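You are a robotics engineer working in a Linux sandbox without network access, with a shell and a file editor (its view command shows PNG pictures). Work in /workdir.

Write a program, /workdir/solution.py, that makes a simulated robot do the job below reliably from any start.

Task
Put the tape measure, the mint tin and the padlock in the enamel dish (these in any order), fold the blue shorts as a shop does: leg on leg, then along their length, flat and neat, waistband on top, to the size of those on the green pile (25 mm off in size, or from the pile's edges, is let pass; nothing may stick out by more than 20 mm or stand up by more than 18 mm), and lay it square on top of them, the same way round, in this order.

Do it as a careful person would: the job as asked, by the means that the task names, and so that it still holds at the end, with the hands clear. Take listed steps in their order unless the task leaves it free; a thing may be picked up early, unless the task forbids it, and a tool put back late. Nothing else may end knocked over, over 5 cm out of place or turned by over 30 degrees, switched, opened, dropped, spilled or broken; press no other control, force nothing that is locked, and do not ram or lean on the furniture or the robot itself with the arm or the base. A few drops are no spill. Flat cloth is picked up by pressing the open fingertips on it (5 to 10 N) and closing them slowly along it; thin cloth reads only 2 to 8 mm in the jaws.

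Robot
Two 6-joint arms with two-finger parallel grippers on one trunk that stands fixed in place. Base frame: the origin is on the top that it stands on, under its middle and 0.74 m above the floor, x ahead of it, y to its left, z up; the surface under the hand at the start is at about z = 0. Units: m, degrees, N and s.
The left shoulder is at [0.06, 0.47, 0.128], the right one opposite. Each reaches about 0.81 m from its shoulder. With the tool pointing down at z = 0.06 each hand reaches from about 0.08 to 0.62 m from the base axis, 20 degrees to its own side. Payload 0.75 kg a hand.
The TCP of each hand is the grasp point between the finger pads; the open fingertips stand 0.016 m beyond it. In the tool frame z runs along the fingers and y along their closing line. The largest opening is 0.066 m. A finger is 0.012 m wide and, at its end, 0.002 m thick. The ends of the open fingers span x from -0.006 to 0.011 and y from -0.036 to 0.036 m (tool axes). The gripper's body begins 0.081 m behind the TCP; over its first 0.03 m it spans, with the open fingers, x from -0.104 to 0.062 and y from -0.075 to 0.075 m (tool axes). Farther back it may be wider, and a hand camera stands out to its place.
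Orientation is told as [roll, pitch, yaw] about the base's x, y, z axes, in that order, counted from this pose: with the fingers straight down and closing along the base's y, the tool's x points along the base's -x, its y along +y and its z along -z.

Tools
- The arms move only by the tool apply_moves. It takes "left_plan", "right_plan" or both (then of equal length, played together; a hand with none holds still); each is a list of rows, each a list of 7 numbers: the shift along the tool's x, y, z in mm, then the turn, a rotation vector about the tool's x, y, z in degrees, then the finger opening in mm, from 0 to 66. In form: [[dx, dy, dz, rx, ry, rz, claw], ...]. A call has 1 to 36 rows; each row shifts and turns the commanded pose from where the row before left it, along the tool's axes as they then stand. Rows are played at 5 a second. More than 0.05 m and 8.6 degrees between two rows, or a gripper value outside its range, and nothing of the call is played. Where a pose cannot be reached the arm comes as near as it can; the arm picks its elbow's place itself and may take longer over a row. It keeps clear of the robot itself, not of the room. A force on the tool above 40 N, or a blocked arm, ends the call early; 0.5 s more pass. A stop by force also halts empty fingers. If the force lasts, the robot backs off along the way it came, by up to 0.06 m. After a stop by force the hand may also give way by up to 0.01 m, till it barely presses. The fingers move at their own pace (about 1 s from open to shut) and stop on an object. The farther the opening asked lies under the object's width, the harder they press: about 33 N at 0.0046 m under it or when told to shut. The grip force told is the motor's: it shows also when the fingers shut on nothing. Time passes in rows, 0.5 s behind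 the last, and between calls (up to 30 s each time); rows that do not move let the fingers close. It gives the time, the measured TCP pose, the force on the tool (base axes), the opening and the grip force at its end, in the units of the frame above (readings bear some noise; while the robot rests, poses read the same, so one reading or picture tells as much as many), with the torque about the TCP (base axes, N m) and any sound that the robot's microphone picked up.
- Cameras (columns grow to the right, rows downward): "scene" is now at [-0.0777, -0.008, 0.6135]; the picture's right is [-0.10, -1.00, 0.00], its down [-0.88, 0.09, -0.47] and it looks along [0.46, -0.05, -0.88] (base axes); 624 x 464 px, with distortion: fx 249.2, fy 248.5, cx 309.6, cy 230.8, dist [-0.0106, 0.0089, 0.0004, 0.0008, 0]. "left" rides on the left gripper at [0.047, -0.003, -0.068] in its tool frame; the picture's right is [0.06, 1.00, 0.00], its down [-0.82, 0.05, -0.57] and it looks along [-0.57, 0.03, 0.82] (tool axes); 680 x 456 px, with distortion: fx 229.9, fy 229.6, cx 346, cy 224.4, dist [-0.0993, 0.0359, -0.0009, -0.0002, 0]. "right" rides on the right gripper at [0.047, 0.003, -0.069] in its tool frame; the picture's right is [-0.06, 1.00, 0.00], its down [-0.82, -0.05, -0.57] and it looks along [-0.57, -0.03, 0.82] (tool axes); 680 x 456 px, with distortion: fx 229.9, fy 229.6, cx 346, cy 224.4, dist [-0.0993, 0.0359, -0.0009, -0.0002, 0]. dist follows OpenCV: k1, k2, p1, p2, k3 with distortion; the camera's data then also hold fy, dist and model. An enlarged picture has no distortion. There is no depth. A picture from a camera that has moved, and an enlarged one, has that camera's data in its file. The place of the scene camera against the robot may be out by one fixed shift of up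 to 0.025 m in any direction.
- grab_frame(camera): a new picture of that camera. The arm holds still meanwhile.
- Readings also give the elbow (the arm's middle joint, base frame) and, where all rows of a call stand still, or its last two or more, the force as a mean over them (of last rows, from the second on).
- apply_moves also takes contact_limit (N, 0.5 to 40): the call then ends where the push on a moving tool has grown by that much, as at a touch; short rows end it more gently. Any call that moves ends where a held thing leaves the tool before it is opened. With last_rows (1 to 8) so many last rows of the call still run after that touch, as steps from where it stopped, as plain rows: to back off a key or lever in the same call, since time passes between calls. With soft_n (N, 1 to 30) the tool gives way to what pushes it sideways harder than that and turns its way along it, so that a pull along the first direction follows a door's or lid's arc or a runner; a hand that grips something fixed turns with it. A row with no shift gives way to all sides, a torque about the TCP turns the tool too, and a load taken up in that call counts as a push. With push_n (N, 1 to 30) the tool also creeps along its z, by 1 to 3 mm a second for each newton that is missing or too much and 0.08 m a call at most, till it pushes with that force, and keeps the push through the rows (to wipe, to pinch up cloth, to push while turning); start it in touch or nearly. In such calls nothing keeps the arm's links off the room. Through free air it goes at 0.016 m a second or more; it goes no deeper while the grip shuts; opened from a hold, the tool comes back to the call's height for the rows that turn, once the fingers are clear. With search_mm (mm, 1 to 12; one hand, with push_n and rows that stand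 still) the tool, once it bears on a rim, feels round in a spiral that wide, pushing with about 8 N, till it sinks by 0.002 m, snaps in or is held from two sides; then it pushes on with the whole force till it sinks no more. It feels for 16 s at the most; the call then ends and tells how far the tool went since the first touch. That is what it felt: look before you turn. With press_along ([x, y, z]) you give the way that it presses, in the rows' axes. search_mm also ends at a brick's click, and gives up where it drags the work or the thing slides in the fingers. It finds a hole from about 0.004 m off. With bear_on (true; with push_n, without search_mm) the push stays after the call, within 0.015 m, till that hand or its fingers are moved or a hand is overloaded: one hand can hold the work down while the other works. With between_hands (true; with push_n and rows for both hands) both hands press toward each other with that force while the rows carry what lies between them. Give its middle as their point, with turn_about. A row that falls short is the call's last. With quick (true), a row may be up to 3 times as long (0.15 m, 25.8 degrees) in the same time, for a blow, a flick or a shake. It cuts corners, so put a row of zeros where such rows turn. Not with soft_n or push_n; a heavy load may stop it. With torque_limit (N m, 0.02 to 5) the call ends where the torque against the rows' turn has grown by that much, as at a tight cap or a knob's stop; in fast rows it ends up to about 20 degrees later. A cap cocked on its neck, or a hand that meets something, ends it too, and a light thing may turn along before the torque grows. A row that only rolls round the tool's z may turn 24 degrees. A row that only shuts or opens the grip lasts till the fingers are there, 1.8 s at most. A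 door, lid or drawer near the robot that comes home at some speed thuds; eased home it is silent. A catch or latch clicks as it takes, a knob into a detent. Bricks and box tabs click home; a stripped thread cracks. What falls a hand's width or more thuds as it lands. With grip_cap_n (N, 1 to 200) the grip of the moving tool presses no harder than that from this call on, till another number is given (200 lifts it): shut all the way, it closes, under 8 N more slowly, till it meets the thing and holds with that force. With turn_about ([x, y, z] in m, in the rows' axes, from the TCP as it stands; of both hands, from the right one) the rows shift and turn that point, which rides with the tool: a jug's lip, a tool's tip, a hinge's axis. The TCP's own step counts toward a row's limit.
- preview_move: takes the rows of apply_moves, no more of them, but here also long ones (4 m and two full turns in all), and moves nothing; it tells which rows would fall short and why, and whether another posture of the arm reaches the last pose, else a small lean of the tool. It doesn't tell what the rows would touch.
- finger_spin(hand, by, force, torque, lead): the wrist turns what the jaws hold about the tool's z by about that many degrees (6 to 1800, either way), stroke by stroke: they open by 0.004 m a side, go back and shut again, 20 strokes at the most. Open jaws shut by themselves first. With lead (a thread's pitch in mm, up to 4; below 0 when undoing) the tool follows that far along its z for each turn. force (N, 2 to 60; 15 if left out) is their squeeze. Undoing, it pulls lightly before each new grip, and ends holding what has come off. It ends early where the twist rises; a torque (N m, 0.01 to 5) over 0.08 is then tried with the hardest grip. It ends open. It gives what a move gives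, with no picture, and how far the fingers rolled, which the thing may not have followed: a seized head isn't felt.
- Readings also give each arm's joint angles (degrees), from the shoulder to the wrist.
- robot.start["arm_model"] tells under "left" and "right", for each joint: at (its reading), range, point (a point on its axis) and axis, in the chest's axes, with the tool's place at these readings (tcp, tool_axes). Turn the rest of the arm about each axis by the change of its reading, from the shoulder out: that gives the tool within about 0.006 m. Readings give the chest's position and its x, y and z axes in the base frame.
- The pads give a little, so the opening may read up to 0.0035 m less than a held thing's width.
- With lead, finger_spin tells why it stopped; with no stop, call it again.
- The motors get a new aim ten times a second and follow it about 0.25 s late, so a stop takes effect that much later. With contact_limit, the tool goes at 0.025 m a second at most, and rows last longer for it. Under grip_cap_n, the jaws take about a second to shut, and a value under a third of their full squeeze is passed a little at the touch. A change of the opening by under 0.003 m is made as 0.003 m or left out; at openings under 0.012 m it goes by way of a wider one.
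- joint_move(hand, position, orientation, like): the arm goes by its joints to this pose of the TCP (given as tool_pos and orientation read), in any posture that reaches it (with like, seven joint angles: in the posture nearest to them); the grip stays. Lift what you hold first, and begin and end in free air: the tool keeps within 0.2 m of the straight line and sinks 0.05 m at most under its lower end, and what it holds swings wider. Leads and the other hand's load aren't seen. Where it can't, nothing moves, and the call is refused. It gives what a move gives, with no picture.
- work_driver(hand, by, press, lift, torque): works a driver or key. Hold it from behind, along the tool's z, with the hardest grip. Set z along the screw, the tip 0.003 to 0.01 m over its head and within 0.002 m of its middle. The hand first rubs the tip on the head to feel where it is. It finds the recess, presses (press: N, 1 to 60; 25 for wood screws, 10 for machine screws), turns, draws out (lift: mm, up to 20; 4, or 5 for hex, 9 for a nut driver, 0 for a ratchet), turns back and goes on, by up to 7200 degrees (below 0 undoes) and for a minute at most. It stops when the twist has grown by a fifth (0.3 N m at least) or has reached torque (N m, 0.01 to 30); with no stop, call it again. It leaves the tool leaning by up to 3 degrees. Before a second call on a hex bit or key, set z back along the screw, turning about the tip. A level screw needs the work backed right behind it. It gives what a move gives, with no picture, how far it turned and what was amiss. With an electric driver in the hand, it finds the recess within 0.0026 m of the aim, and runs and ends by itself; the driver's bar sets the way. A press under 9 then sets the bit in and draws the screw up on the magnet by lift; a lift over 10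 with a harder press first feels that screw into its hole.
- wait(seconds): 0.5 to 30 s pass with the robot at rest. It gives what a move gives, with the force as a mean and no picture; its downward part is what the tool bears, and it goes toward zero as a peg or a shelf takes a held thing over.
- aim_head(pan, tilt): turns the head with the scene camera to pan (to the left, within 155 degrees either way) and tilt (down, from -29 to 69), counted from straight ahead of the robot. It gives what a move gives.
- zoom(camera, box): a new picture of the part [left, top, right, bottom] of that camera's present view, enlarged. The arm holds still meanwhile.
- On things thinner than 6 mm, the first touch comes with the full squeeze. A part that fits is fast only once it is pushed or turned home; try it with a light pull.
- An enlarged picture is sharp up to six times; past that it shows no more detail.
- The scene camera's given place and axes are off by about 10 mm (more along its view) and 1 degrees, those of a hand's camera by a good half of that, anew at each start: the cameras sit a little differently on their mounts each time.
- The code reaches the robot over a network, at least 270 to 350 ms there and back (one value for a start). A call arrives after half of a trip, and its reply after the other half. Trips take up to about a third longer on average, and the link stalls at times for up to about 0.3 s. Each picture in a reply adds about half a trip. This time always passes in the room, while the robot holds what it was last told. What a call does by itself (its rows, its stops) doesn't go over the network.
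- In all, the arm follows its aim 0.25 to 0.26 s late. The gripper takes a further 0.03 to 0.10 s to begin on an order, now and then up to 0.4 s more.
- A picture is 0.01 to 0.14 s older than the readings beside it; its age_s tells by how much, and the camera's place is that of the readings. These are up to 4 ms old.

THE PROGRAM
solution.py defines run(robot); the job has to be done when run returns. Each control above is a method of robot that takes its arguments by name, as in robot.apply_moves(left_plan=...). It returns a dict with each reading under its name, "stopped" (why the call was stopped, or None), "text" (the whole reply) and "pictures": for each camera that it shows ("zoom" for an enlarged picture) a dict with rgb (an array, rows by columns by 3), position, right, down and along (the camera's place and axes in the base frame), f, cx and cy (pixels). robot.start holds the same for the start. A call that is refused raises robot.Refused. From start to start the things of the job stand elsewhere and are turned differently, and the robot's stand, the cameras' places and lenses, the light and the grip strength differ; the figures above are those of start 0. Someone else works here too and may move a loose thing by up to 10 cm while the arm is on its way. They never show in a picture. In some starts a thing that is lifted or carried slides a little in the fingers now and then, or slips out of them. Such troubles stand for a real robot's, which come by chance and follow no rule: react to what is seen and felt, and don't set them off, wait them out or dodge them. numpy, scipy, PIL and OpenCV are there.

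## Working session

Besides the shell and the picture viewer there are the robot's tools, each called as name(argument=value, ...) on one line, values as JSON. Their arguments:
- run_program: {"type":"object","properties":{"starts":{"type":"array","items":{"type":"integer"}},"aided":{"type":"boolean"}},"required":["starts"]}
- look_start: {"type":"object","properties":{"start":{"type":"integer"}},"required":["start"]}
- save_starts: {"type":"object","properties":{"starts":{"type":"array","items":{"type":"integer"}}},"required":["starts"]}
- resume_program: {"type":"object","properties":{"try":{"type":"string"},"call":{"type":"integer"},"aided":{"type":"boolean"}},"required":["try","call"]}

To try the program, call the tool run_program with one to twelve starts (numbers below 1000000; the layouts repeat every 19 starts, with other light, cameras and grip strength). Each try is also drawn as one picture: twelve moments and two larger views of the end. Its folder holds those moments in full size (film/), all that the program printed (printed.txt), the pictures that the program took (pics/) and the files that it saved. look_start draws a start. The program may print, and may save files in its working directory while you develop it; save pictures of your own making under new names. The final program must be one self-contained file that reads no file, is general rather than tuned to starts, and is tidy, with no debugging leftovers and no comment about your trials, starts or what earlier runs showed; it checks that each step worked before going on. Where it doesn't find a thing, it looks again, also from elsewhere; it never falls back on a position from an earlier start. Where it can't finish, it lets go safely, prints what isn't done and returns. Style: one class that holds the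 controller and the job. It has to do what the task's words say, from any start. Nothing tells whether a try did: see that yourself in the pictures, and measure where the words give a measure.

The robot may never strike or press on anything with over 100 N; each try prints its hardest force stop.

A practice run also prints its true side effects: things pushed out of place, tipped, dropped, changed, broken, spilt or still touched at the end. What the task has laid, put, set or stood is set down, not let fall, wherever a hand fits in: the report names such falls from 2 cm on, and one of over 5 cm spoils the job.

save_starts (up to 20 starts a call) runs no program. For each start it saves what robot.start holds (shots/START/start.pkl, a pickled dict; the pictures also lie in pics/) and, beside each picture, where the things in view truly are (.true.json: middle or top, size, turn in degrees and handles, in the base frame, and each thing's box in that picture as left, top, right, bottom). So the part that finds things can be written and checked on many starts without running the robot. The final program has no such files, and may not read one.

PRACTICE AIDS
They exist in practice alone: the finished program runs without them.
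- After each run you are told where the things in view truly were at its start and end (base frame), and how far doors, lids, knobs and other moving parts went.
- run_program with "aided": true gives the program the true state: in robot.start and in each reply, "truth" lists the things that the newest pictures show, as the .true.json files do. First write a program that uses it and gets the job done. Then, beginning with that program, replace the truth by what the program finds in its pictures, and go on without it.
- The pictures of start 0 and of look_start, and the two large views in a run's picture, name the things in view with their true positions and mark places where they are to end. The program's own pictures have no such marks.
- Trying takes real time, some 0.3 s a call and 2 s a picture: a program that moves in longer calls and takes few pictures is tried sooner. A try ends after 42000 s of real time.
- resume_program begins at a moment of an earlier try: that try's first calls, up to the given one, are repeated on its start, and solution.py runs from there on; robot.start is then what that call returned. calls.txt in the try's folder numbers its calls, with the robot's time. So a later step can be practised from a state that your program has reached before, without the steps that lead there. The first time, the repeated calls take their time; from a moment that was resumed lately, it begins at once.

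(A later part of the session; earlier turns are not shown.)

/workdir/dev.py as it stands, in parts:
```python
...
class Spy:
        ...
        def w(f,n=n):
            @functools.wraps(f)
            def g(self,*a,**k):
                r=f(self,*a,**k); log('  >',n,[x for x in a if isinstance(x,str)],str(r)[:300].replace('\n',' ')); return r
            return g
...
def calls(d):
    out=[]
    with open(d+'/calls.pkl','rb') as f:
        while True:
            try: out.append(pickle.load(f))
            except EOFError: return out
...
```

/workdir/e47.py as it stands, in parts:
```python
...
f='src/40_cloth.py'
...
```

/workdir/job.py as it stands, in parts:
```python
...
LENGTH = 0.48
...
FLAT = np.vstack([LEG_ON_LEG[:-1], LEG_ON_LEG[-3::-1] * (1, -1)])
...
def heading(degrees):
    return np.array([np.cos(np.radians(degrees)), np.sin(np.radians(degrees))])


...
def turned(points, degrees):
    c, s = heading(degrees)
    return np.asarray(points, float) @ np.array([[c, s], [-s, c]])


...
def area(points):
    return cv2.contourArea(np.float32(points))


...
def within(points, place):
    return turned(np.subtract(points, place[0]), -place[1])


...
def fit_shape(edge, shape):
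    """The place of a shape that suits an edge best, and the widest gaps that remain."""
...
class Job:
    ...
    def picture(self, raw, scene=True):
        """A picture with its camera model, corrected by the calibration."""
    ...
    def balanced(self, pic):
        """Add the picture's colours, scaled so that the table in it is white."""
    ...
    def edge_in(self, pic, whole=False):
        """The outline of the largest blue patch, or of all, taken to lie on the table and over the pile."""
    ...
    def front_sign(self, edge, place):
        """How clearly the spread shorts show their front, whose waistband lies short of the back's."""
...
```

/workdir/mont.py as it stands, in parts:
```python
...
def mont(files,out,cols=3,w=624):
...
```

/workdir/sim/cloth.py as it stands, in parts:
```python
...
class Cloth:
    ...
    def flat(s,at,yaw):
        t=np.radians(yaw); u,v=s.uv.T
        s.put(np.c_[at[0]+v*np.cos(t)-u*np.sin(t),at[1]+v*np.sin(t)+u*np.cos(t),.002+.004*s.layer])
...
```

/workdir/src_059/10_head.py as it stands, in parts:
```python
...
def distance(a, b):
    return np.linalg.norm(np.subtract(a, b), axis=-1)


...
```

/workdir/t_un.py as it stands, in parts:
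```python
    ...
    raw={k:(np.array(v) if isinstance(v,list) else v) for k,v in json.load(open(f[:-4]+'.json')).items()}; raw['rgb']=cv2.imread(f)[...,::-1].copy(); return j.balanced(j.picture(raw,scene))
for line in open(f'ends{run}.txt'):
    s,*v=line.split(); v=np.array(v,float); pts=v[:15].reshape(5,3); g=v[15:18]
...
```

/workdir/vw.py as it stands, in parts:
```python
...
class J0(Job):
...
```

```bash
cd /workdir; sed -n 490,510p src/40_cloth.py; tail -75 runs/059_start242/calls.txt | tr '\n' ';'; ls runs/059_start242/pics | tail -70 | tr '\n' ' '; cat mont.py; cat vw.py
```

```text
        def raised(spot, out, up, pitch=0):
            return leg({h: at(placed((along, 0), spot) + (0, out * across), -up * across)
                        for h, (along, across) in held.items()}, pitch=pitch)

        def short_of(back, up):
            return leg({h: goals[h] + held[h][1] * np.array([0, back, -up]) for h in HANDS}, 40)

        # The pitch takes the left wrist out of the view of the other end of the waistband.
        self.carry(raised(place, 0.9, 0.4), raised(place, 0.6, 0.95, 5), raised(aside, 0.38, 1.0, 14), speed=0.16)
        edge = self.survey(whole=True)
        goals = self.seam_ends(edge[edge[:, 0] < self.far_edge + 0.04], 0, 1)
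        if any(distance(goals[h], aside[0] + turned(held[h] * (1, -1), -3)) > 0.12 for h in HANDS):
            raise Setback("the left half does not lie as expected")
        inset = {h: held[h][1] - within(ends[h], place)[1] - 0.010 for h in HANDS}
        goals = taut({h: at(goals[h] - (0, inset[h]), z) for h, z in zip(HANDS, (0.014, 0.022))})
        self.carry(short_of(0.9, 0.8), short_of(0.3, 0.3), short_of(0.04, 0.08), speed=0.16)
        self.release(goals, {"left": 95, "right": 85})
        self.park(*HANDS)

    def dab(self, tip, yaw, roll, openings, force):
394 748.5 s apply_moves;395 752.0 s apply_moves;396 754.6 s apply_moves;397 757.1 s apply_moves;398 758.5 s apply_moves;399 758.8 s zoom;400 761.8 s apply_moves;401 763.9 s apply_moves;402 766.4 s apply_moves;403 768.9 s apply_moves;404 770.3 s apply_moves;405 770.6 s zoom;406 773.9 s apply_moves;407 776.4 s apply_moves;408 779.8 s apply_moves;409 782.2 s apply_moves;410 783.7 s apply_moves;411 784.0 s zoom;412 785.3 s apply_moves;413 786.9 s apply_moves;414 788.1 s apply_moves;415 790.3 s joint_move;416 792.7 s joint_move;417 795.9 s apply_moves;418 798.1 s apply_moves;419 800.3 s apply_moves;420 802.5 s apply_moves;421 804.6 s apply_moves;422 806.8 s apply_moves;423 809.2 s apply_moves;424 811.4 s apply_moves;425 813.8 s apply_moves;426 816.0 s apply_moves;427 818.8 s apply_moves;428 820.9 s apply_moves;429 823.1 s apply_moves;430 825.3 s apply_moves;431 827.5 s apply_moves;432 829.6 s apply_moves;433 831.8 s apply_moves;434 834.0 s apply_moves;435 836.0 s apply_moves;436 838.2 s apply_moves;437 839.4 s apply_moves;438 842.1 s joint_move;439 842.4 s zoom;440 844.3 s apply_moves;441 844.6 s grab_frame;442 845.1 s zoom;443 846.2 s apply_moves;444 847.9 s joint_move;445 851.6 s apply_moves;446 852.6 s apply_moves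;447 852.9 s grab_frame;448 853.3 s zoom;449 854.9 s apply_moves;450 857.3 s joint_move;451 858.3 s apply_moves;452 859.3 s joint_move;453 860.3 s joint_move;454 860.5 s zoom;455 865.2 s apply_moves;456 868.0 s apply_moves;457 869.4 s apply_moves;458 872.4 s joint_move;459 872.7 s zoom;460 877.4 s apply_moves;461 880.5 s apply_moves;462 881.9 s apply_moves;463 884.4 s joint_move;464 884.7 s zoom;465 885.1 s zoom;466 885.5 s zoom;467 886.0 s zoom;468 886.4 s zoom;373_scene.json 373_scene.png 374_zoom.json 374_zoom.png 375_zoom.json 375_zoom.png 376_zoom.json 376_zoom.png 377_zoom.json 377_zoom.png 378_zoom.json 378_zoom.png 379_zoom.json 379_zoom.png 384_scene.json 384_scene.png 395_zoom.json 395_zoom.png 396_scene.json 396_scene.png 397_zoom.json 397_zoom.png 398_zoom.json 398_zoom.png 403_scene.json 403_scene.png 404_zoom.json 404_zoom.png 412_scene.json 412_scene.png 413_zoom.json 413_zoom.png 414_zoom.json 414_zoom.png 420_zoom.json 420_zoom.png 421_scene.json 421_scene.png 422_zoom.json 422_zoom.png 436_zoom.json 436_zoom.png 443_zoom.json 443_zoom.png 449_zoom.json 449_zoom.png 478_zoom.json 478_zoom.png 480_left.json 480_left.png 481_zoom.json 481_zoom.png 487_right.json 487_right.png 488_zoom.json 488_zoom.png 494_zoom.json 494_zoom.png 499_zoom.json 499_zoom.png 504_zoom.json 504_zoom.png 505_zoom.json 505_zoom.png 506_zoom.json 506_zoom.png 507_zoom.json 507_zoom.png 508_zoom.json 508_zoom.png import sys,cv2,numpy as np
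def mont(files,out,cols=3,w=624):
    ims=[]
    for f in files:
        im=cv2.imread(f) if isinstance(f,str) else f
        s=w/im.shape[1]
        im=cv2.resize(im,(w,int(im.shape[0]*s)),interpolation=cv2.INTER_AREA if s<1 else cv2.INTER_CUBIC)
        if isinstance(f,str): cv2.putText(im,'/'.join(f.replace('/pics','').split('/')[-2:])[:-4],(4,14),0,0.45,(0,0,255),1)
        ims.append(im)
    h=max(i.shape[0] for i in ims)
    ims=[cv2.copyMakeBorder(i,0,h-i.shape[0],0,0,0) for i in ims]
    while len(ims)%cols: ims.append(ims[0]*0)
    cv2.imwrite(out,np.vstack([np.hstack(ims[i:i+cols]) for i in range(0,len(ims),cols)]))
if __name__=='__main__':
    mont(sys.argv[4:],sys.argv[1],int(sys.argv[2]),int(sys.argv[3]))
"""dev: load a run's picture with its calibration, top views"""
import json,cv2,numpy as np,glob
from dev import *
class J0(Job):
    def __init__(s,err): s.camera_error=err
def loadpic(d,name,err=None):
    if err is None: err=calls(d)[-1]['cam']
    f=f'{d}/pics/{name}'
    raw={k:(np.array(v) if isinstance(v,list) else v) for k,v in json.load(open(f[:-4]+'.json')).items()}
    raw['rgb']=cv2.imread(f)[...,::-1].copy(); j=J0(err)
    return j.balanced(j.picture(raw,'left' not in name and 'right' not in name))
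def top(pic,x0,x1,y0,y1,res=.001,z=0,grid=.1,gain=1):
    xs=np.arange(x1,x0,-res); ys=np.arange(y1,y0,-res); X,Y=np.meshgrid(xs,ys,indexing='ij')
    u=project(pic,np.c_[X.ravel(),Y.ravel(),np.full(X.size,z)]).reshape(*X.shape,2).astype(np.float32)
    im=cv2.remap(pic['raw']['rgb'][...,::-1].copy(),u[...,0],u[...,1],cv2.INTER_CUBIC)
    im=np.clip(im*float(gain),0,255).astype(np.uint8)
    if grid:
        for x in np.arange(np.ceil(x0/grid)*grid,x1,grid):
            r=int(round((x1-x)/res)); cv2.putText(im,f'{x:.2f}',(0,r),0,.4,(0,0,255))
            for y in np.arange(np.ceil(y0/grid)*grid,y1,grid):
                c=int(round((y1-y)/res)); cv2.drawMarker(im,(c,r),(0,0,255),0,7)
        for y in np.arange(np.ceil(y0/grid)*grid,y1,grid): cv2.putText(im,f'{y:.2f}',(int((y1-y)/res),len(xs)-4),0,.4,(0,0,255))
    return im
```

View /workdir/runs/059_start242/film.png

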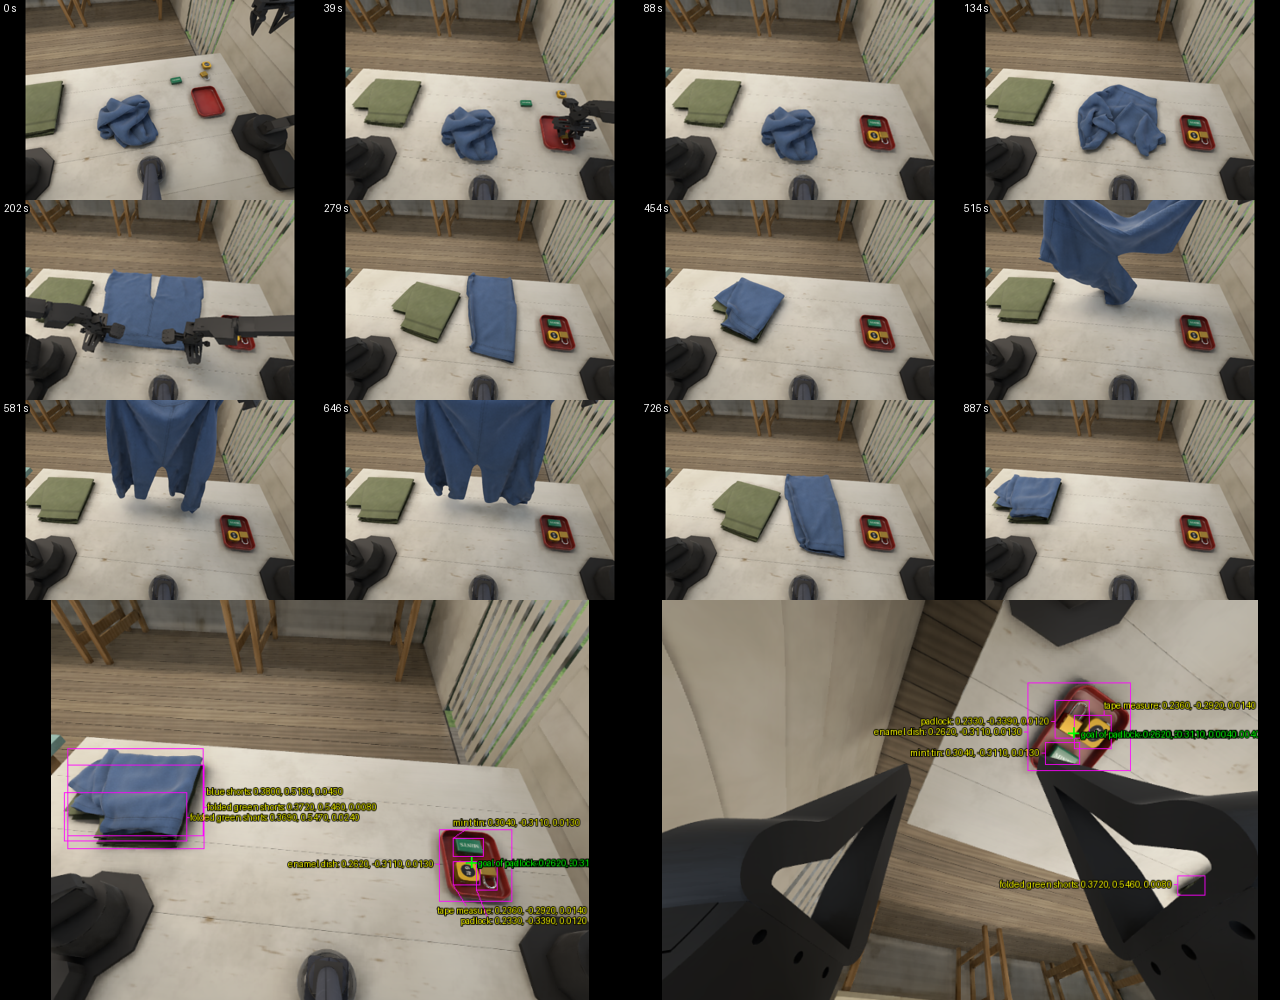

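```bash
cd /workdir; export OMP_NUM_THREADS=1; cat > t_strip.py <<'E'
"""t_strip.py RUN starts..: last survey zooms before the final landing of unaided runs"""
import sys,glob,cv2
from mont import mont
def pics(run,s): return sorted(glob.glob(f'runs/{run}_start{s}/pics/*.png'),key=lambda f:int(f.split('/')[-1].split('_')[0]))
def strips(run,s):
    fs=pics(run,s); k=max(i for i,f in enumerate(fs) if f.endswith('left.png'))
    sc=[i for i,f in enumerate(fs[:k]) if f.endswith('scene.png')]
    return [fs[i+1] for i in sc[-4:]]
if __name__=='__main__':
    which=[int(c) for c in sys.argv[2]]; ims=[]
    for s in sys.argv[3:]:
        st=strips(sys.argv[1],s); ims+=[st[w] for w in which]
    mont(ims,'v/a.png',6 if len(which)!=4 else 4,325 if len(which)!=4 else 480)
E
python3 t_strip.py 059 3 235 236 237 238 239 240 241 242 243 244 245 246; cp v/a.png v/b.png; python3 t_strip.py 059 0123 242 238 236
```

```text
(no output)
```

View /workdir/v/b.png

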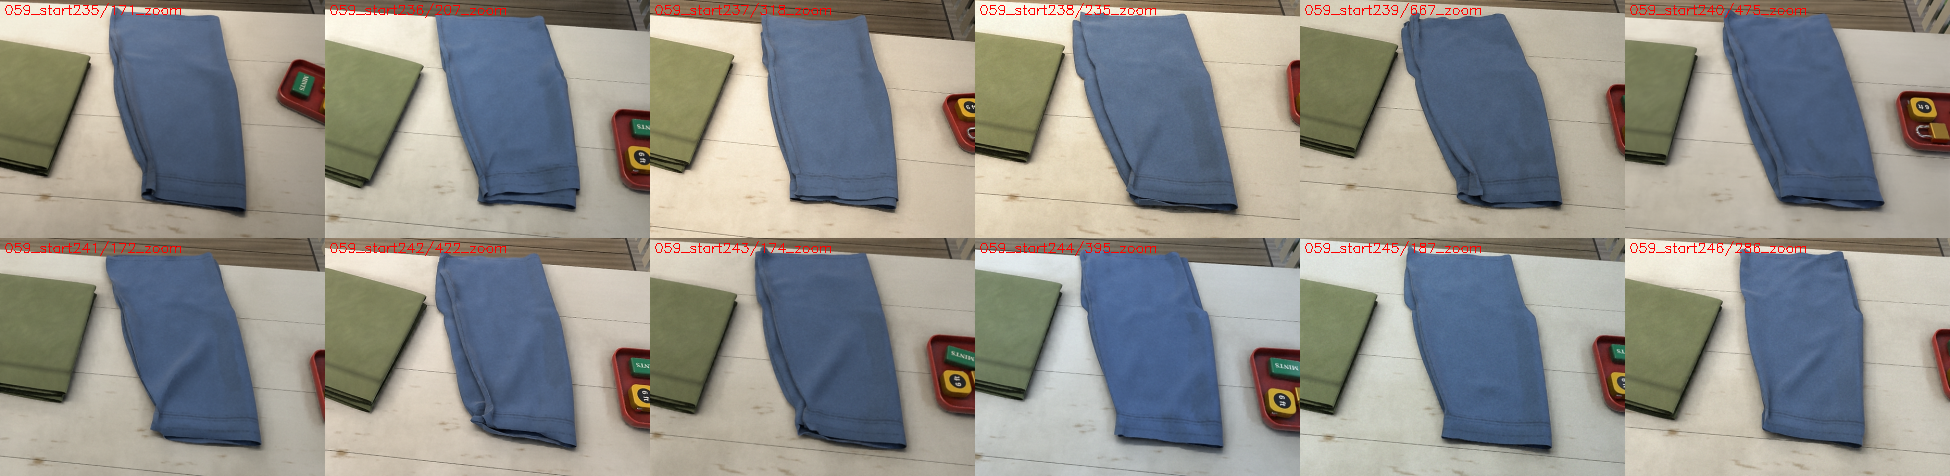

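View /workdir/v/a.png

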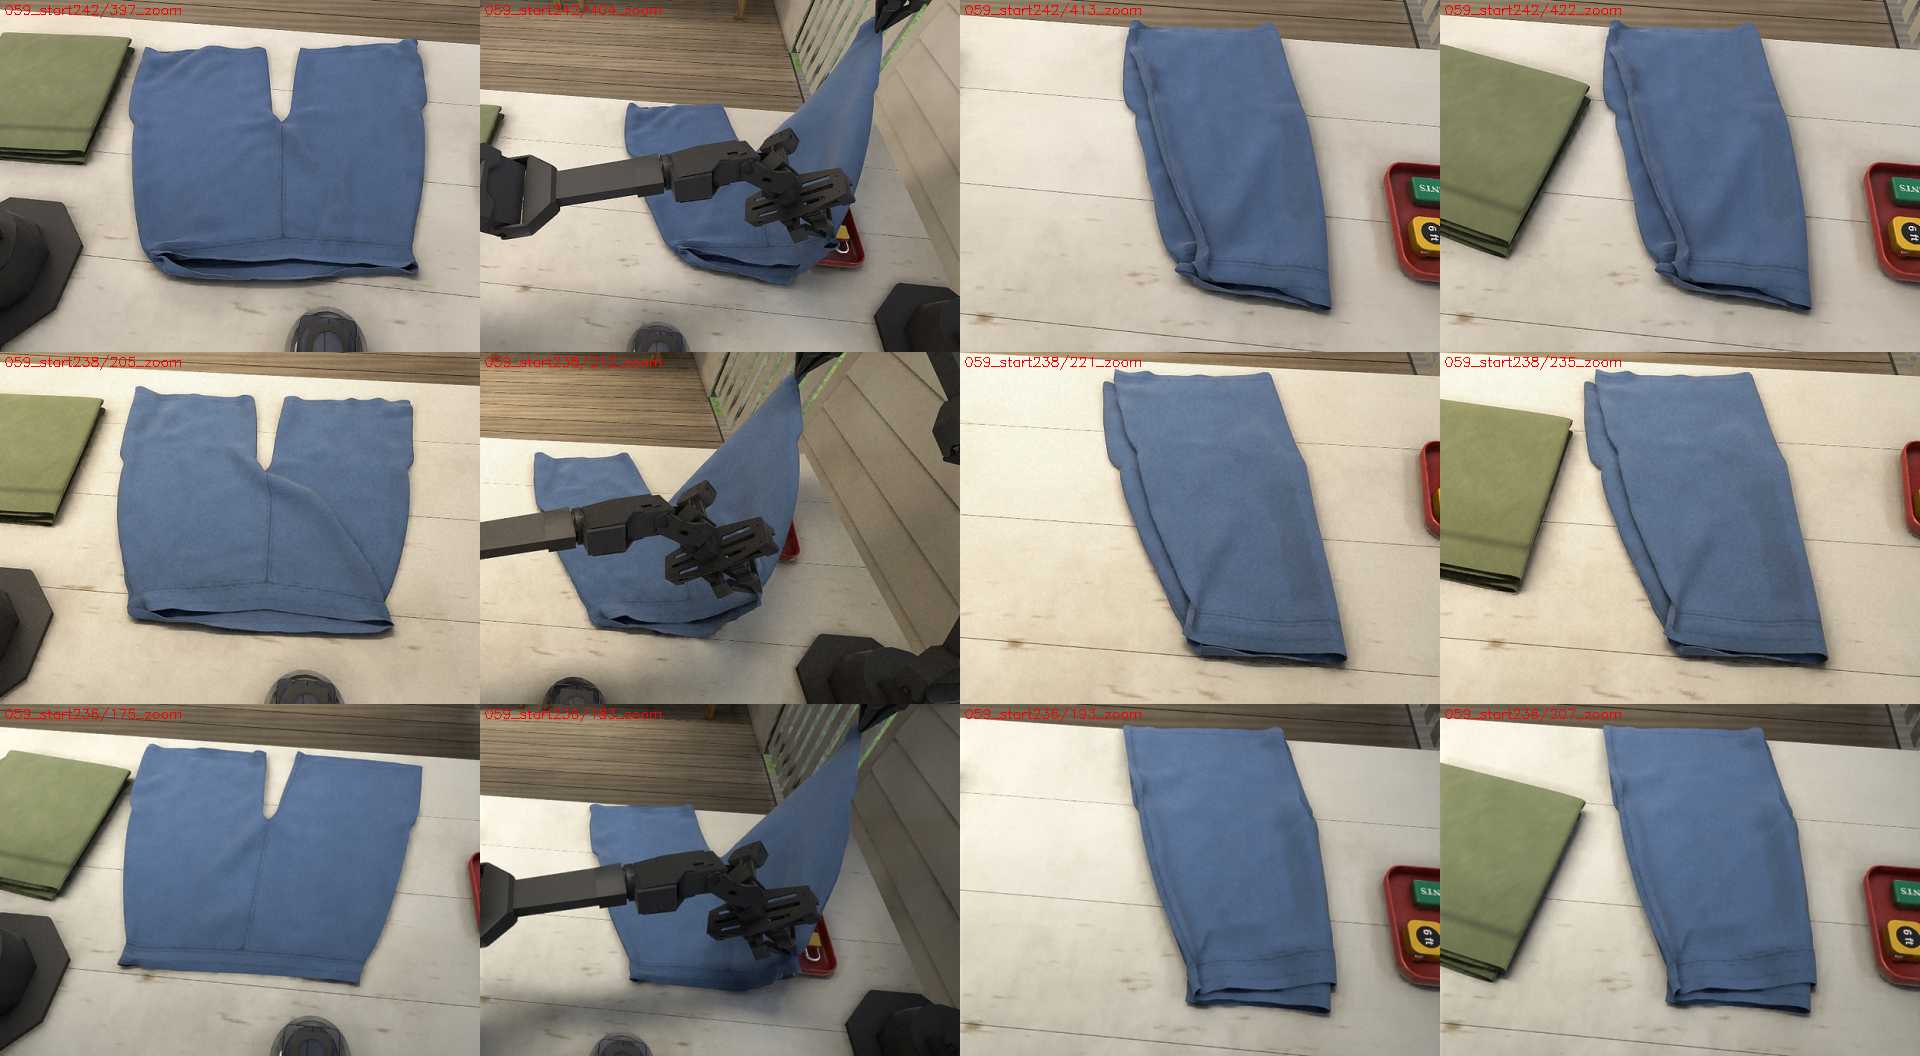

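```bash
cd /workdir; export OMP_NUM_THREADS=1
cat > t_flat.py <<'E'
"""corner gaps of the accepted flat state against the final true corners"""
import sys,glob,json
from job import *
from vw import J0
from t_strip import pics,strips
from mont import mont
def load(j,f):
    raw={k:(np.array(v) if isinstance(v,list) else v) for k,v in json.load(open(f[:-4]+'.json')).items()}; raw['rgb']=cv2.imread(f)[...,::-1].copy(); return j.balanced(j.picture(raw,True))
def ends(run):
    for line in open(f'ends{run}.txt'):
        s,*v=line.split(); v=np.array(v,float); pts=v[:15].reshape(5,3); g=v[15:18]
        P=(g[:2]-turned((.139,.1585),g[2]-90),g[2]-90); yield s,np.c_[1000*within(pts[:,:2],P),1000*pts[:,2]].round().astype(int)
def flat_pic(run,s):
    fs=pics(run,s); k=max(i for i,f in enumerate(fs) if f.endswith('right.png'))
    sc=[i for i,f in enumerate(fs[:k]) if f.endswith('scene.png')]
    j=J0(np.zeros(6)); j.pile=(np.array([5.,5]),0)
    for i in sc[::-1]:
        pic=load(j,fs[i+1]); e=j.edge_in(pic)
        if e is not None and area(e)>.8*area(FLAT): return j,pic,e,fs[i+1],fs[i+2]
if __name__=='__main__':
  ims=[]
  for run in sys.argv[1:]:
    for s,o in ends(run):
        j,pic,e,f,f2=flat_pic(run,s); place,mis=fit_shape(e,FLAT); own=within(e,place)
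        gaps=[1000*np.max((own-c)@heading(w)) for c,w in (((0,.187),135),((0,-.187),-135),((LENGTH,.308),45),((LENGTH,-.308),-45),((LENGTH,.05),-45))]
        pic2=load(j,f2); j.look=lambda *a:pic2
        front=j.front_sign(e,place)
        h=o[:2][np.argsort(o[:2,2])]; w=o[2:4][np.argsort(-o[2:4,2])]
        print(s,f'area {area(e)/area(FLAT):.2f} mis {1000*mis:.0f} front {front:.4f} corners WL WR HL HR',np.round(gaps[:4]).astype(int),'| hem up-low',(h[0]-h[1])[:2],'waist up-low',(w[0]-w[1])[:2])
        im=cv2.imread(f); cv2.putText(im,s,(4,50),0,1.6,(0,0,255),3); ims.append(im)
  mont(ims,'v/a.png',6,325)
E
python3 t_flat.py 045 052 059; grep -n front_mark src/*.py
```

```text
211 area 1.07 mis 24 front 0.0317 corners WL WR HL HR [ 5 19 21  6] | hem up-low [ 0 42] waist up-low [ -4 -23]
212 area 1.00 mis 14 front 0.0301 corners WL WR HL HR [ 7  0 -5 -5] | hem up-low [17 18] waist up-low [4 0]
213 area 1.02 mis 15 front 0.0318 corners WL WR HL HR [  3   0  -4 -14] | hem up-low [-10 -16] waist up-low [17  3]
214 area 1.00 mis 14 front 0.0314 corners WL WR HL HR [12 -8 -3 -6] | hem up-low [ 1 -4] waist up-low [9 1]
215 area 0.98 mis 14 front 0.0327 corners WL WR HL HR [-12   2   3  -6] | hem up-low [7 0] waist up-low [ -8 -12]
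216 area 1.07 mis 21 front 0.0316 corners WL WR HL HR [ 4  5 23  7] | hem up-low [ 17 -21] waist up-low [17  2]
217 area 0.86 mis 223 front 0.0000 corners WL WR HL HR [ 103 -110   19  305] | hem up-low [ 47 -28] waist up-low [ 4 -6]
218 area 0.94 mis 19 front 0.0309 corners WL WR HL HR [  3  -1 -15 -18] | hem up-low [18 11] waist up-low [ 9 13]
219 area 1.10 mis 24 front 0.0291 corners WL WR HL HR [10 11  9 30] | hem up-low [  9 -22] waist up-low [16  3]
220 area 0.96 mis 25 front 0.0259 corners WL WR HL HR [-15 -30  -1 -15] | hem up-low [30 -8] waist up-low [29 13]
221 area 1.04 mis 17 front 0.0321 corners WL WR HL HR [-14  14  14  10] | hem up-low [23 39] waist up-low [-4 22]
222 area 1.01 mis 14 front 0.0303 corners WL WR HL HR [-2 -2 12 -3] | hem up-low [ 2 37] waist up-low [ 2 -3]
223 area 1.02 mis 20 front 0.0299 corners WL WR HL HR [ 0 12 16  0] | hem up-low [ 25 -29] waist up-low [ 7 -8]
224 area 1.04 mis 25 front 0.0312 corners WL WR HL HR [ -9   9  20 -11] | hem up-low [-17  23] waist up-low [  4 -12]
225 area 0.98 mis 14 front 0.0298 corners WL WR HL HR [-3  2  2 -6] | hem up-low [-42 -58] waist up-low [  0 -38]
226 area 0.99 mis 15 front 0.0262 corners WL WR HL HR [-10 -19  -8  -4] | hem up-low [12 26] waist up-low [ 3 -9]
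227 area 1.02 mis 18 front 0.0295 corners WL WR HL HR [13 -1  7  5] | hem up-low [ 5 -1] waist up-low [13 -1]
228 area 1.04 mis 17 front 0.0313 corners WL WR HL HR [ 9 13  7  7] | hem up-low [22 21] waist up-low [10 23]
229 area 1.03 mis 17 front 0.0322 corners WL WR HL HR [4 9 8 6] | hem up-low [ -5 -15] waist up-low [-16 -29]
230 area 1.02 mis 15 front 0.0307 corners WL WR HL HR [10 -2  6 12] | hem up-low [-11   2] waist up-low [ 7 15]
231 area 0.82 mis 224 front 0.0000 corners WL WR HL HR [  89 -146   95  248] | hem up-low [11 -5] waist up-low [-9  2]
232 area 1.04 mis 19 front 0.0295 corners WL WR HL HR [ 5  5 -6  4] | hem up-low [17  8] waist up-low [-6  9]
233 area 1.03 mis 17 front 0.0300 corners WL WR HL HR [ 8 -1 20  4] | hem up-low [  5 -17] waist up-low [ -9 -27]
234 area 1.02 mis 15 front 0.0266 corners WL WR HL HR [13 -2  1 -1] | hem up-low [19 15] waist up-low [ -9 -43]
235 area 1.03 mis 17 front 0.0288 corners WL WR HL HR [-1  5 -2  0] | hem up-low [  3 -27] waist up-low [12  4]
236 area 1.04 mis 12 front 0.0072 corners WL WR HL HR [ 5 -1  6  0] | hem up-low [ 25 -10] waist up-low [-17   6]
237 area 0.96 mis 15 front 0.0086 corners WL WR HL HR [  4  -2 -19  -8] | hem up-low [  2 -24] waist up-low [10 -2]
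238 area 0.99 mis 15 front 0.0309 corners WL WR HL HR [-12   5   6  -8] | hem up-low [-35 -44] waist up-low [ 8 42]
239 area 1.01 mis 14 front 0.0291 corners WL WR HL HR [-6 -3 -1  0] | hem up-low [-18 -12] waist up-low [14 -1]
240 area 1.05 mis 22 front 0.0293 corners WL WR HL HR [ 2  9 -2  7] | hem up-low [-11 -26] waist up-low [-2  9]
241 area 1.05 mis 25 front 0.0297 corners WL WR HL HR [-4  6  7 -1] | hem up-low [22 13] waist up-low [-3 14]
242 area 0.99 mis 18 front 0.0175 corners WL WR HL HR [-25  11  -6   1] | hem up-low [78 57] waist up-low [72  0]
243 area 1.02 mis 21 front 0.0284 corners WL WR HL HR [-12   7  10  -2] | hem up-low [ -2 -36] waist up-low [ -3 -23]
244 area 1.00 mis 15 front 0.0297 corners WL WR HL HR [12 -6 -3 11] | hem up-low [ 8 -8] waist up-low [ 5 18]
245 area 1.04 mis 15 front 0.0306 corners WL WR HL HR [10  6 27  4] | hem up-low [11 -1] waist up-low [4 2]
246 area 0.98 mis 14 front 0.0305 corners WL WR HL HR [ -2 -11 -17  -3] | hem up-low [27 28] waist up-low [ 3 -3]
src/20_ctrl.py:21:        self.front_mark = 0.013
src/40_cloth.py:722:        ends = misfit < 0.035 and front > self.front_mark and self.seam_ends(edge, place[1], -1)
src/40_cloth.py:730:            self.spread(edge, nearly_flat, turn_over=front <= self.front_mark)
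src/40_cloth.py:732:                self.front_mark = 0.95 * front
```

View /workdir/v/a.png

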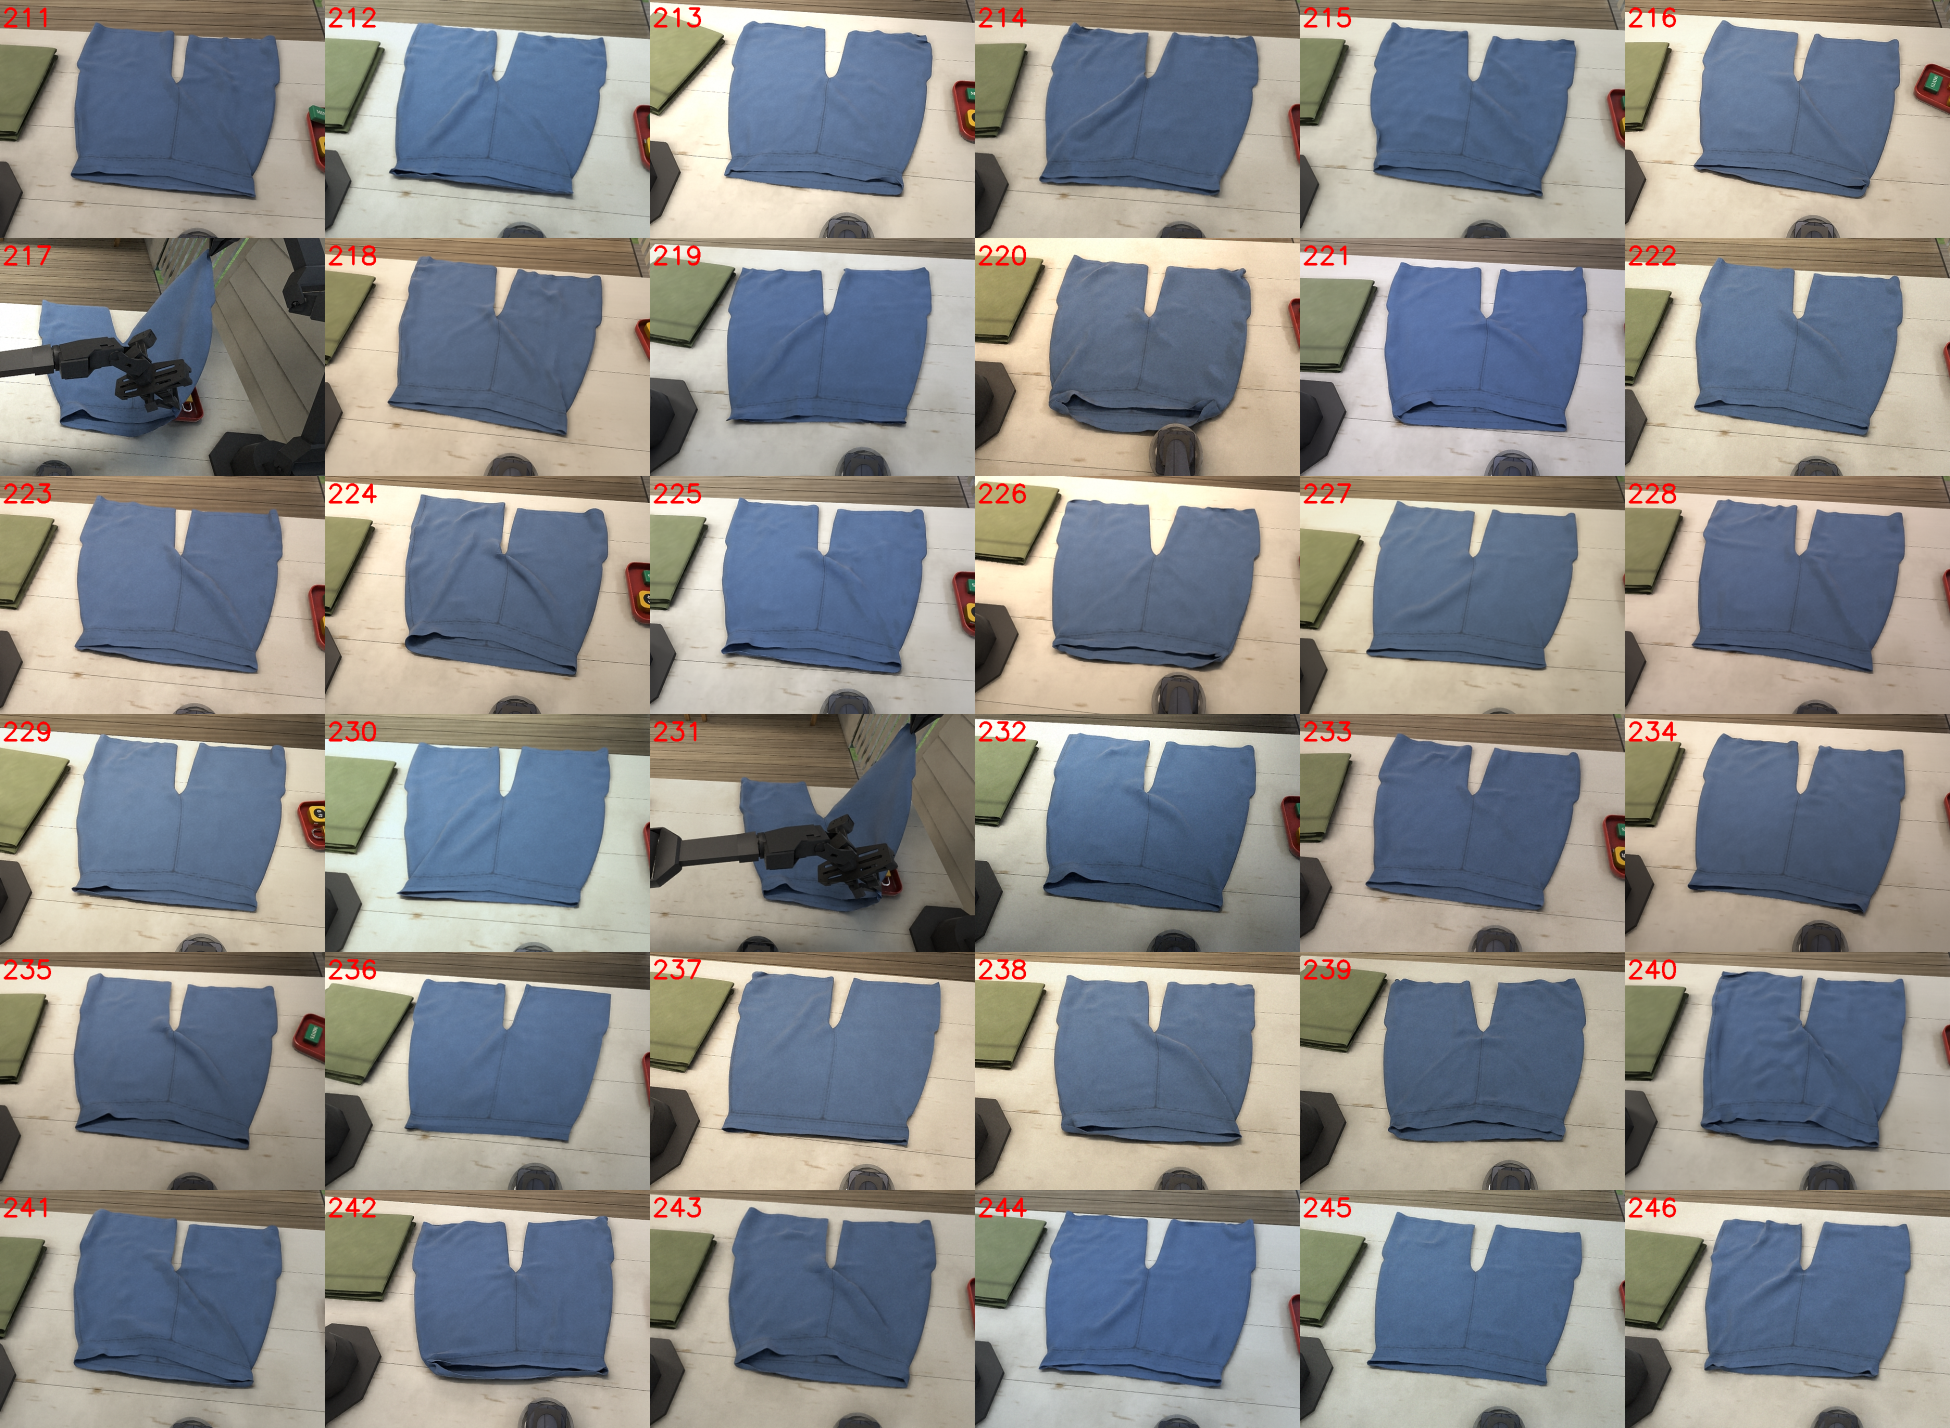

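```bash
cd /workdir; export OMP_NUM_THREADS=1; cat > t_seq.py <<'E'
"""t_seq.py RUN starts..: the survey zooms of unaided runs, in order, with front sign"""
import sys
from t_flat import *
ims=[]
for s in sys.argv[2:]:
    fs=pics(sys.argv[1],s); j=J0(np.zeros(6)); j.pile=(np.array([5.,5]),0); row=[]
    for i,f in enumerate(fs[:-2]):
        if f.endswith('scene.png') and fs[i+1].endswith('zoom.png'):
            pic=load(j,fs[i+1]); e=j.edge_in(pic)
            if e is None or area(e)<.02: continue
            place,mis=fit_shape(e,FLAT); t=f'{s} {fs[i+1].split("/")[-1][:3]} a{area(e)/area(FLAT):.2f} m{1000*mis:.0f}'
            if area(e)>.84*area(FLAT) and mis<.11 and fs[i+2].endswith('zoom.png'):
                pic2=load(j,fs[i+2]); j.look=lambda *a:pic2; t+=f' f{1000*j.front_sign(e,place):.0f}'
            im=cv2.resize(cv2.imread(fs[i+1]),(320,238)); cv2.putText(im,t,(2,18),0,.6,(0,0,255),2); row.append(im)
    row=row[1:-3]; ims+=row+[row[0]*0]*(-len(row)%6)
mont(ims,'v/a.png',6,320)
E
python3 t_seq.py 059 236 237; cat runs/059_start23[67]/printed.txt
```

```text
Looking at the shorts again: the cloth slipped.
```

View /workdir/v/a.png

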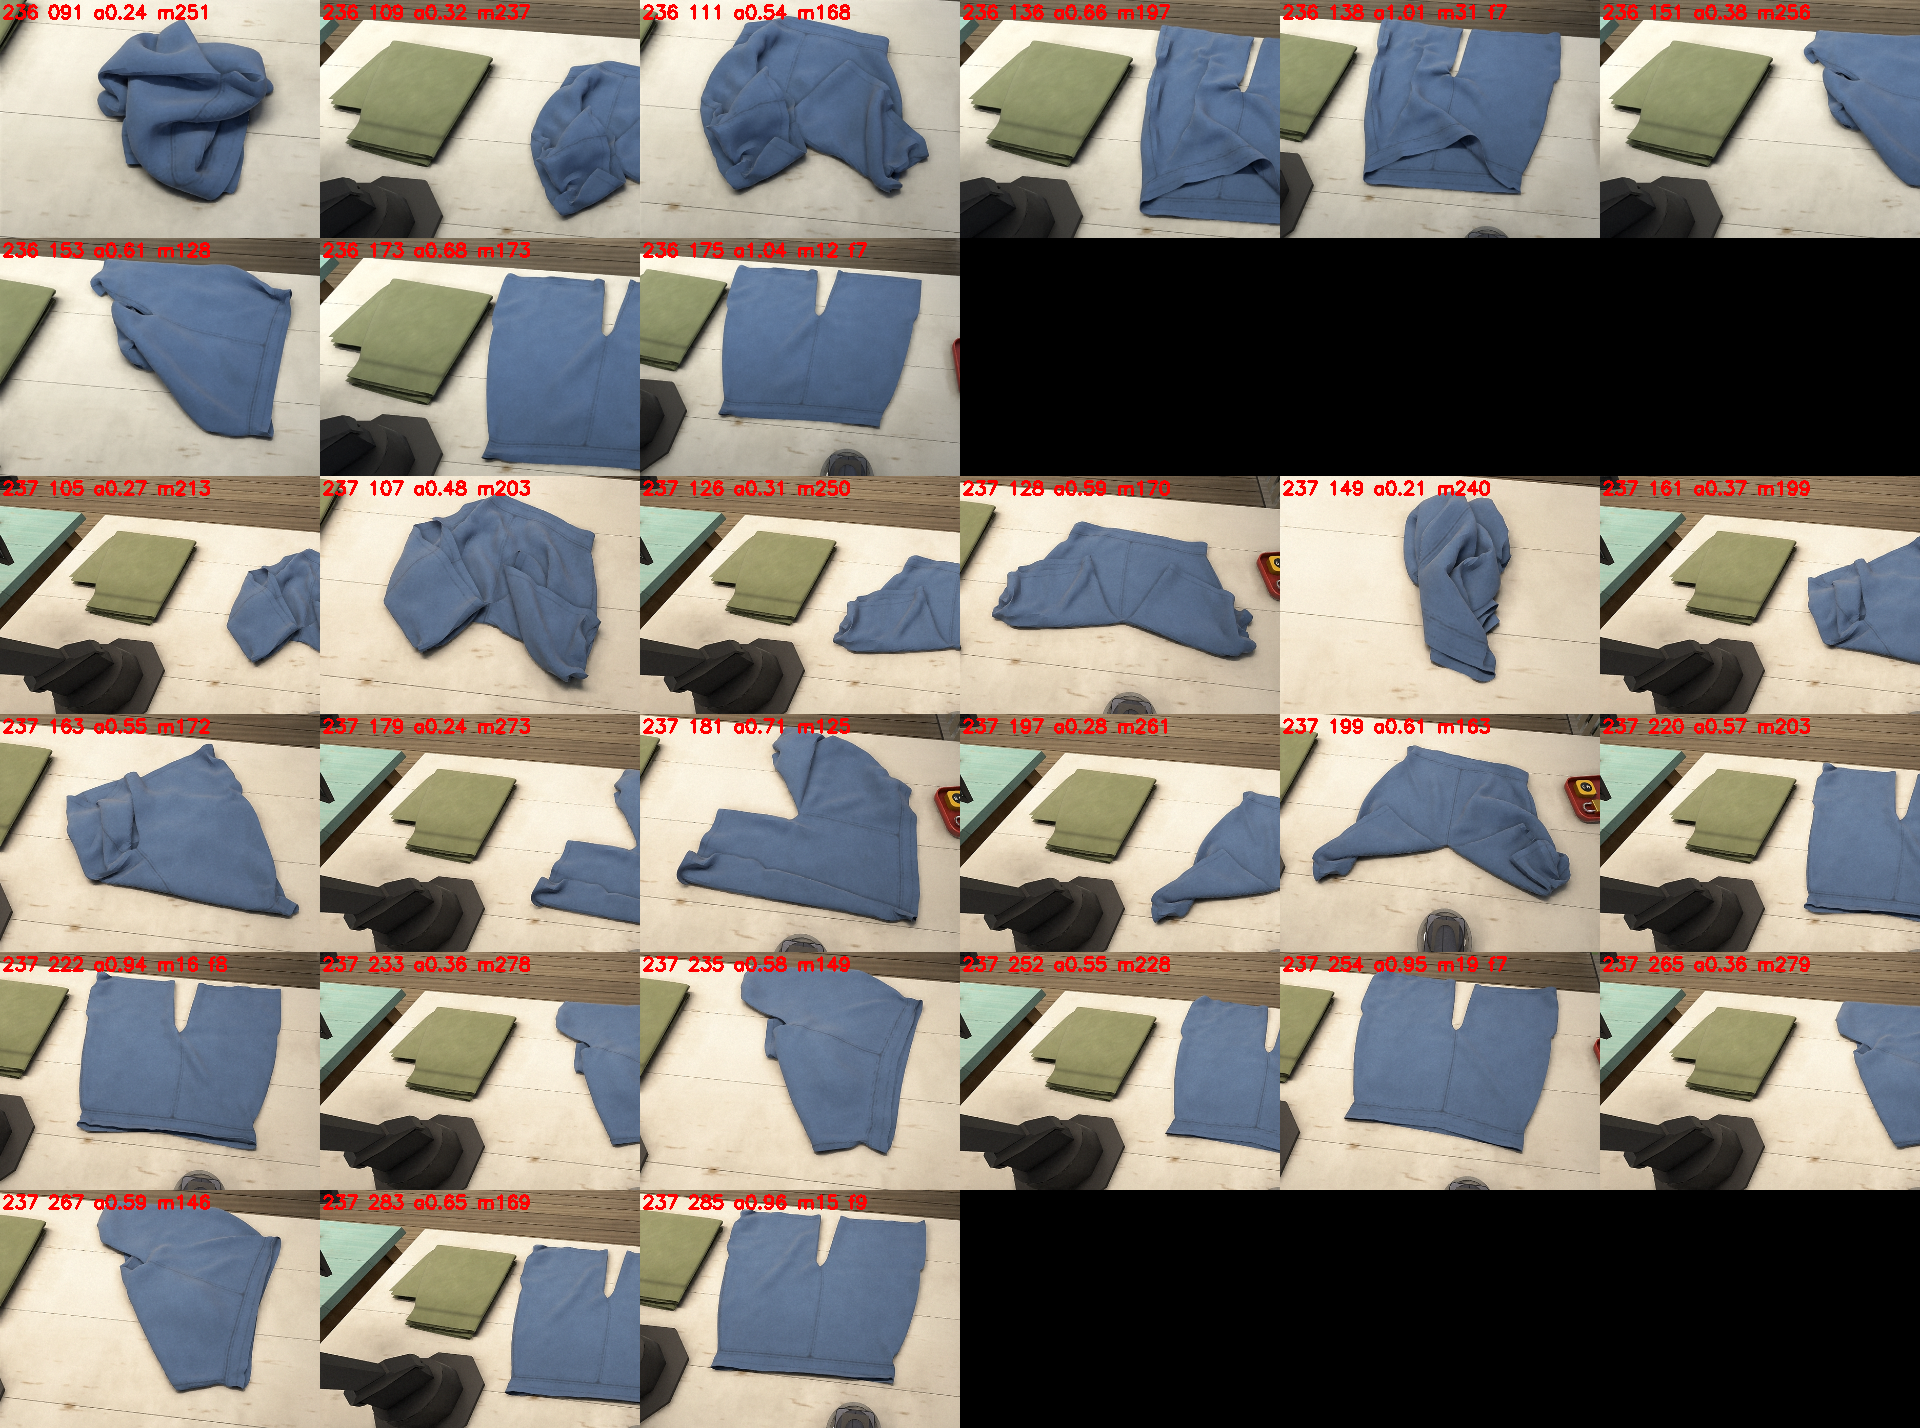

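```bash
cd /workdir; export OMP_NUM_THREADS=1; cat > t_face2.py <<'E'
"""all nearly flat states of the unaided runs: stitch sign and shadow sign"""
import sys,pickle
from t_flat import *
out=[]
for run in sys.argv[1:]:
  for s,o in ends(run):
    fs=pics(run,s); j=J0(np.zeros(6)); j.pile=(np.array([5.,5]),0)
    for i,f in enumerate(fs[:-3]):
        if f.endswith('scene.png') and fs[i+1].endswith('zoom.png') and fs[i+2].endswith('zoom.png'):
            e=j.edge_in(load(j,fs[i+1]))
            if e is None or area(e)<.84*area(FLAT): continue
            place,mis=fit_shape(e,FLAT)
            if mis<.11:
                pic2=load(j,fs[i+2]); j.look=lambda *a:pic2
                out.append((s,fs[i+2],e,place,mis,j.front_sign(e,place)))
pickle.dump(out,open('v/flats.pkl','wb')); print(len(out))
E
time python3 t_face2.py 045 052 059
cat > t_f1b.py <<'E'
"""true corner mismatch after fold 1 (aided logs)"""
import sys,glob,re
from dev import *
rows=[]
for d in sorted(sum([glob.glob(f'runs/{a}_*') for a in sys.argv[1:]],[])):
    try: C=calls(d)
    except Exception: continue
    prev=None; flat=None; done=False
    for c in C:
        st=c.get('state') or {}
        b=[t for t in (c.get('reply') or {}).get('truth',[]) if 'blue' in t['name']]
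        if not b or not c.get('pic'): continue
        oc=np.array(b[0]['own_corners'])
        if oc[:,2].max()<.03 and distance(oc[2],oc[3])>.3 and distance(oc[0],oc[1])>.5: flat=oc; done=False
        elif flat is not None and not done and oc[:,2].max()<.05 and distance(oc[2],oc[3])<.12 and distance(oc[0],oc[1])<.12 and distance(oc[0],oc[2])>.4:
            h=(0,1) if flat[0,1]<flat[1,1] else (1,0); w=(2,3) if flat[2,1]<flat[3,1] else (3,2)
            r=1000*np.r_[(oc[h[0]]-oc[h[1]]),(oc[w[0]]-oc[w[1]])]; rows.append(r); done=True
            print(d[5:],c['n'],'hem up-low',r[:3].round(),'waist up-low',r[3:].round())
rows=np.array(rows); print('median',np.median(rows,0).round(),'sd',rows.std(0).round())
E
python3 t_f1b.py 041 044
```

```text
65
041_start188 143 hem up-low [-9. 20. 18.] waist up-low [-19.  18.  17.]
041_start190 140 hem up-low [ 9.  7. 17.] waist up-low [-8. 10. 12.]
041_start191 147 hem up-low [ 17. -17.  10.] waist up-low [ 4. -5.  7.]
041_start192 175 hem up-low [25.  3.  9.] waist up-low [ 5. -8. 19.]
041_start193 131 hem up-low [11. 13. 14.] waist up-low [ -8. -10.  16.]
041_start194 132 hem up-low [-7. 15. 11.] waist up-low [-25.  -1.  10.]
041_start195 147 hem up-low [ 28. -27.   9.] waist up-low [-1. 12.  8.]
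041_start198 136 hem up-low [ 8.  2. 18.] waist up-low [-6. -2. 10.]
044_start199 137 hem up-low [16. 18. 34.] waist up-low [-16. -11.  14.]
044_start200 233 hem up-low [32.  3.  9.] waist up-low [12. -1. -7.]
044_start202 252 hem up-low [ 9. 23. 13.] waist up-low [ 1.  1. 11.]
044_start203 179 hem up-low [-11.   1.  23.] waist up-low [ 1. -7. 12.]
044_start204 146 hem up-low [ 8. -7. 28.] waist up-low [  4. -12.  15.]
044_start205 139 hem up-low [-10. -13.  24.] waist up-low [-16.  -3.  16.]
044_start206 174 hem up-low [ 11. -20.  23.] waist up-low [  2. -19.   3.]
044_start208 153 hem up-low [22.  1. 15.] waist up-low [ 0.  2. 23.]
044_start209 186 hem up-low [ 2. -9. 17.] waist up-low [1. 0. 7.]
044_start210 146 hem up-low [  0. -21.  22.] waist up-low [-2.  6. 14.]
median [ 9.  2. 17. -1. -2. 12.] sd [13. 15.  7.  9.  9.  6.]
real	0m48.885s
user	0m42.494s
sys	0m3.013s
```

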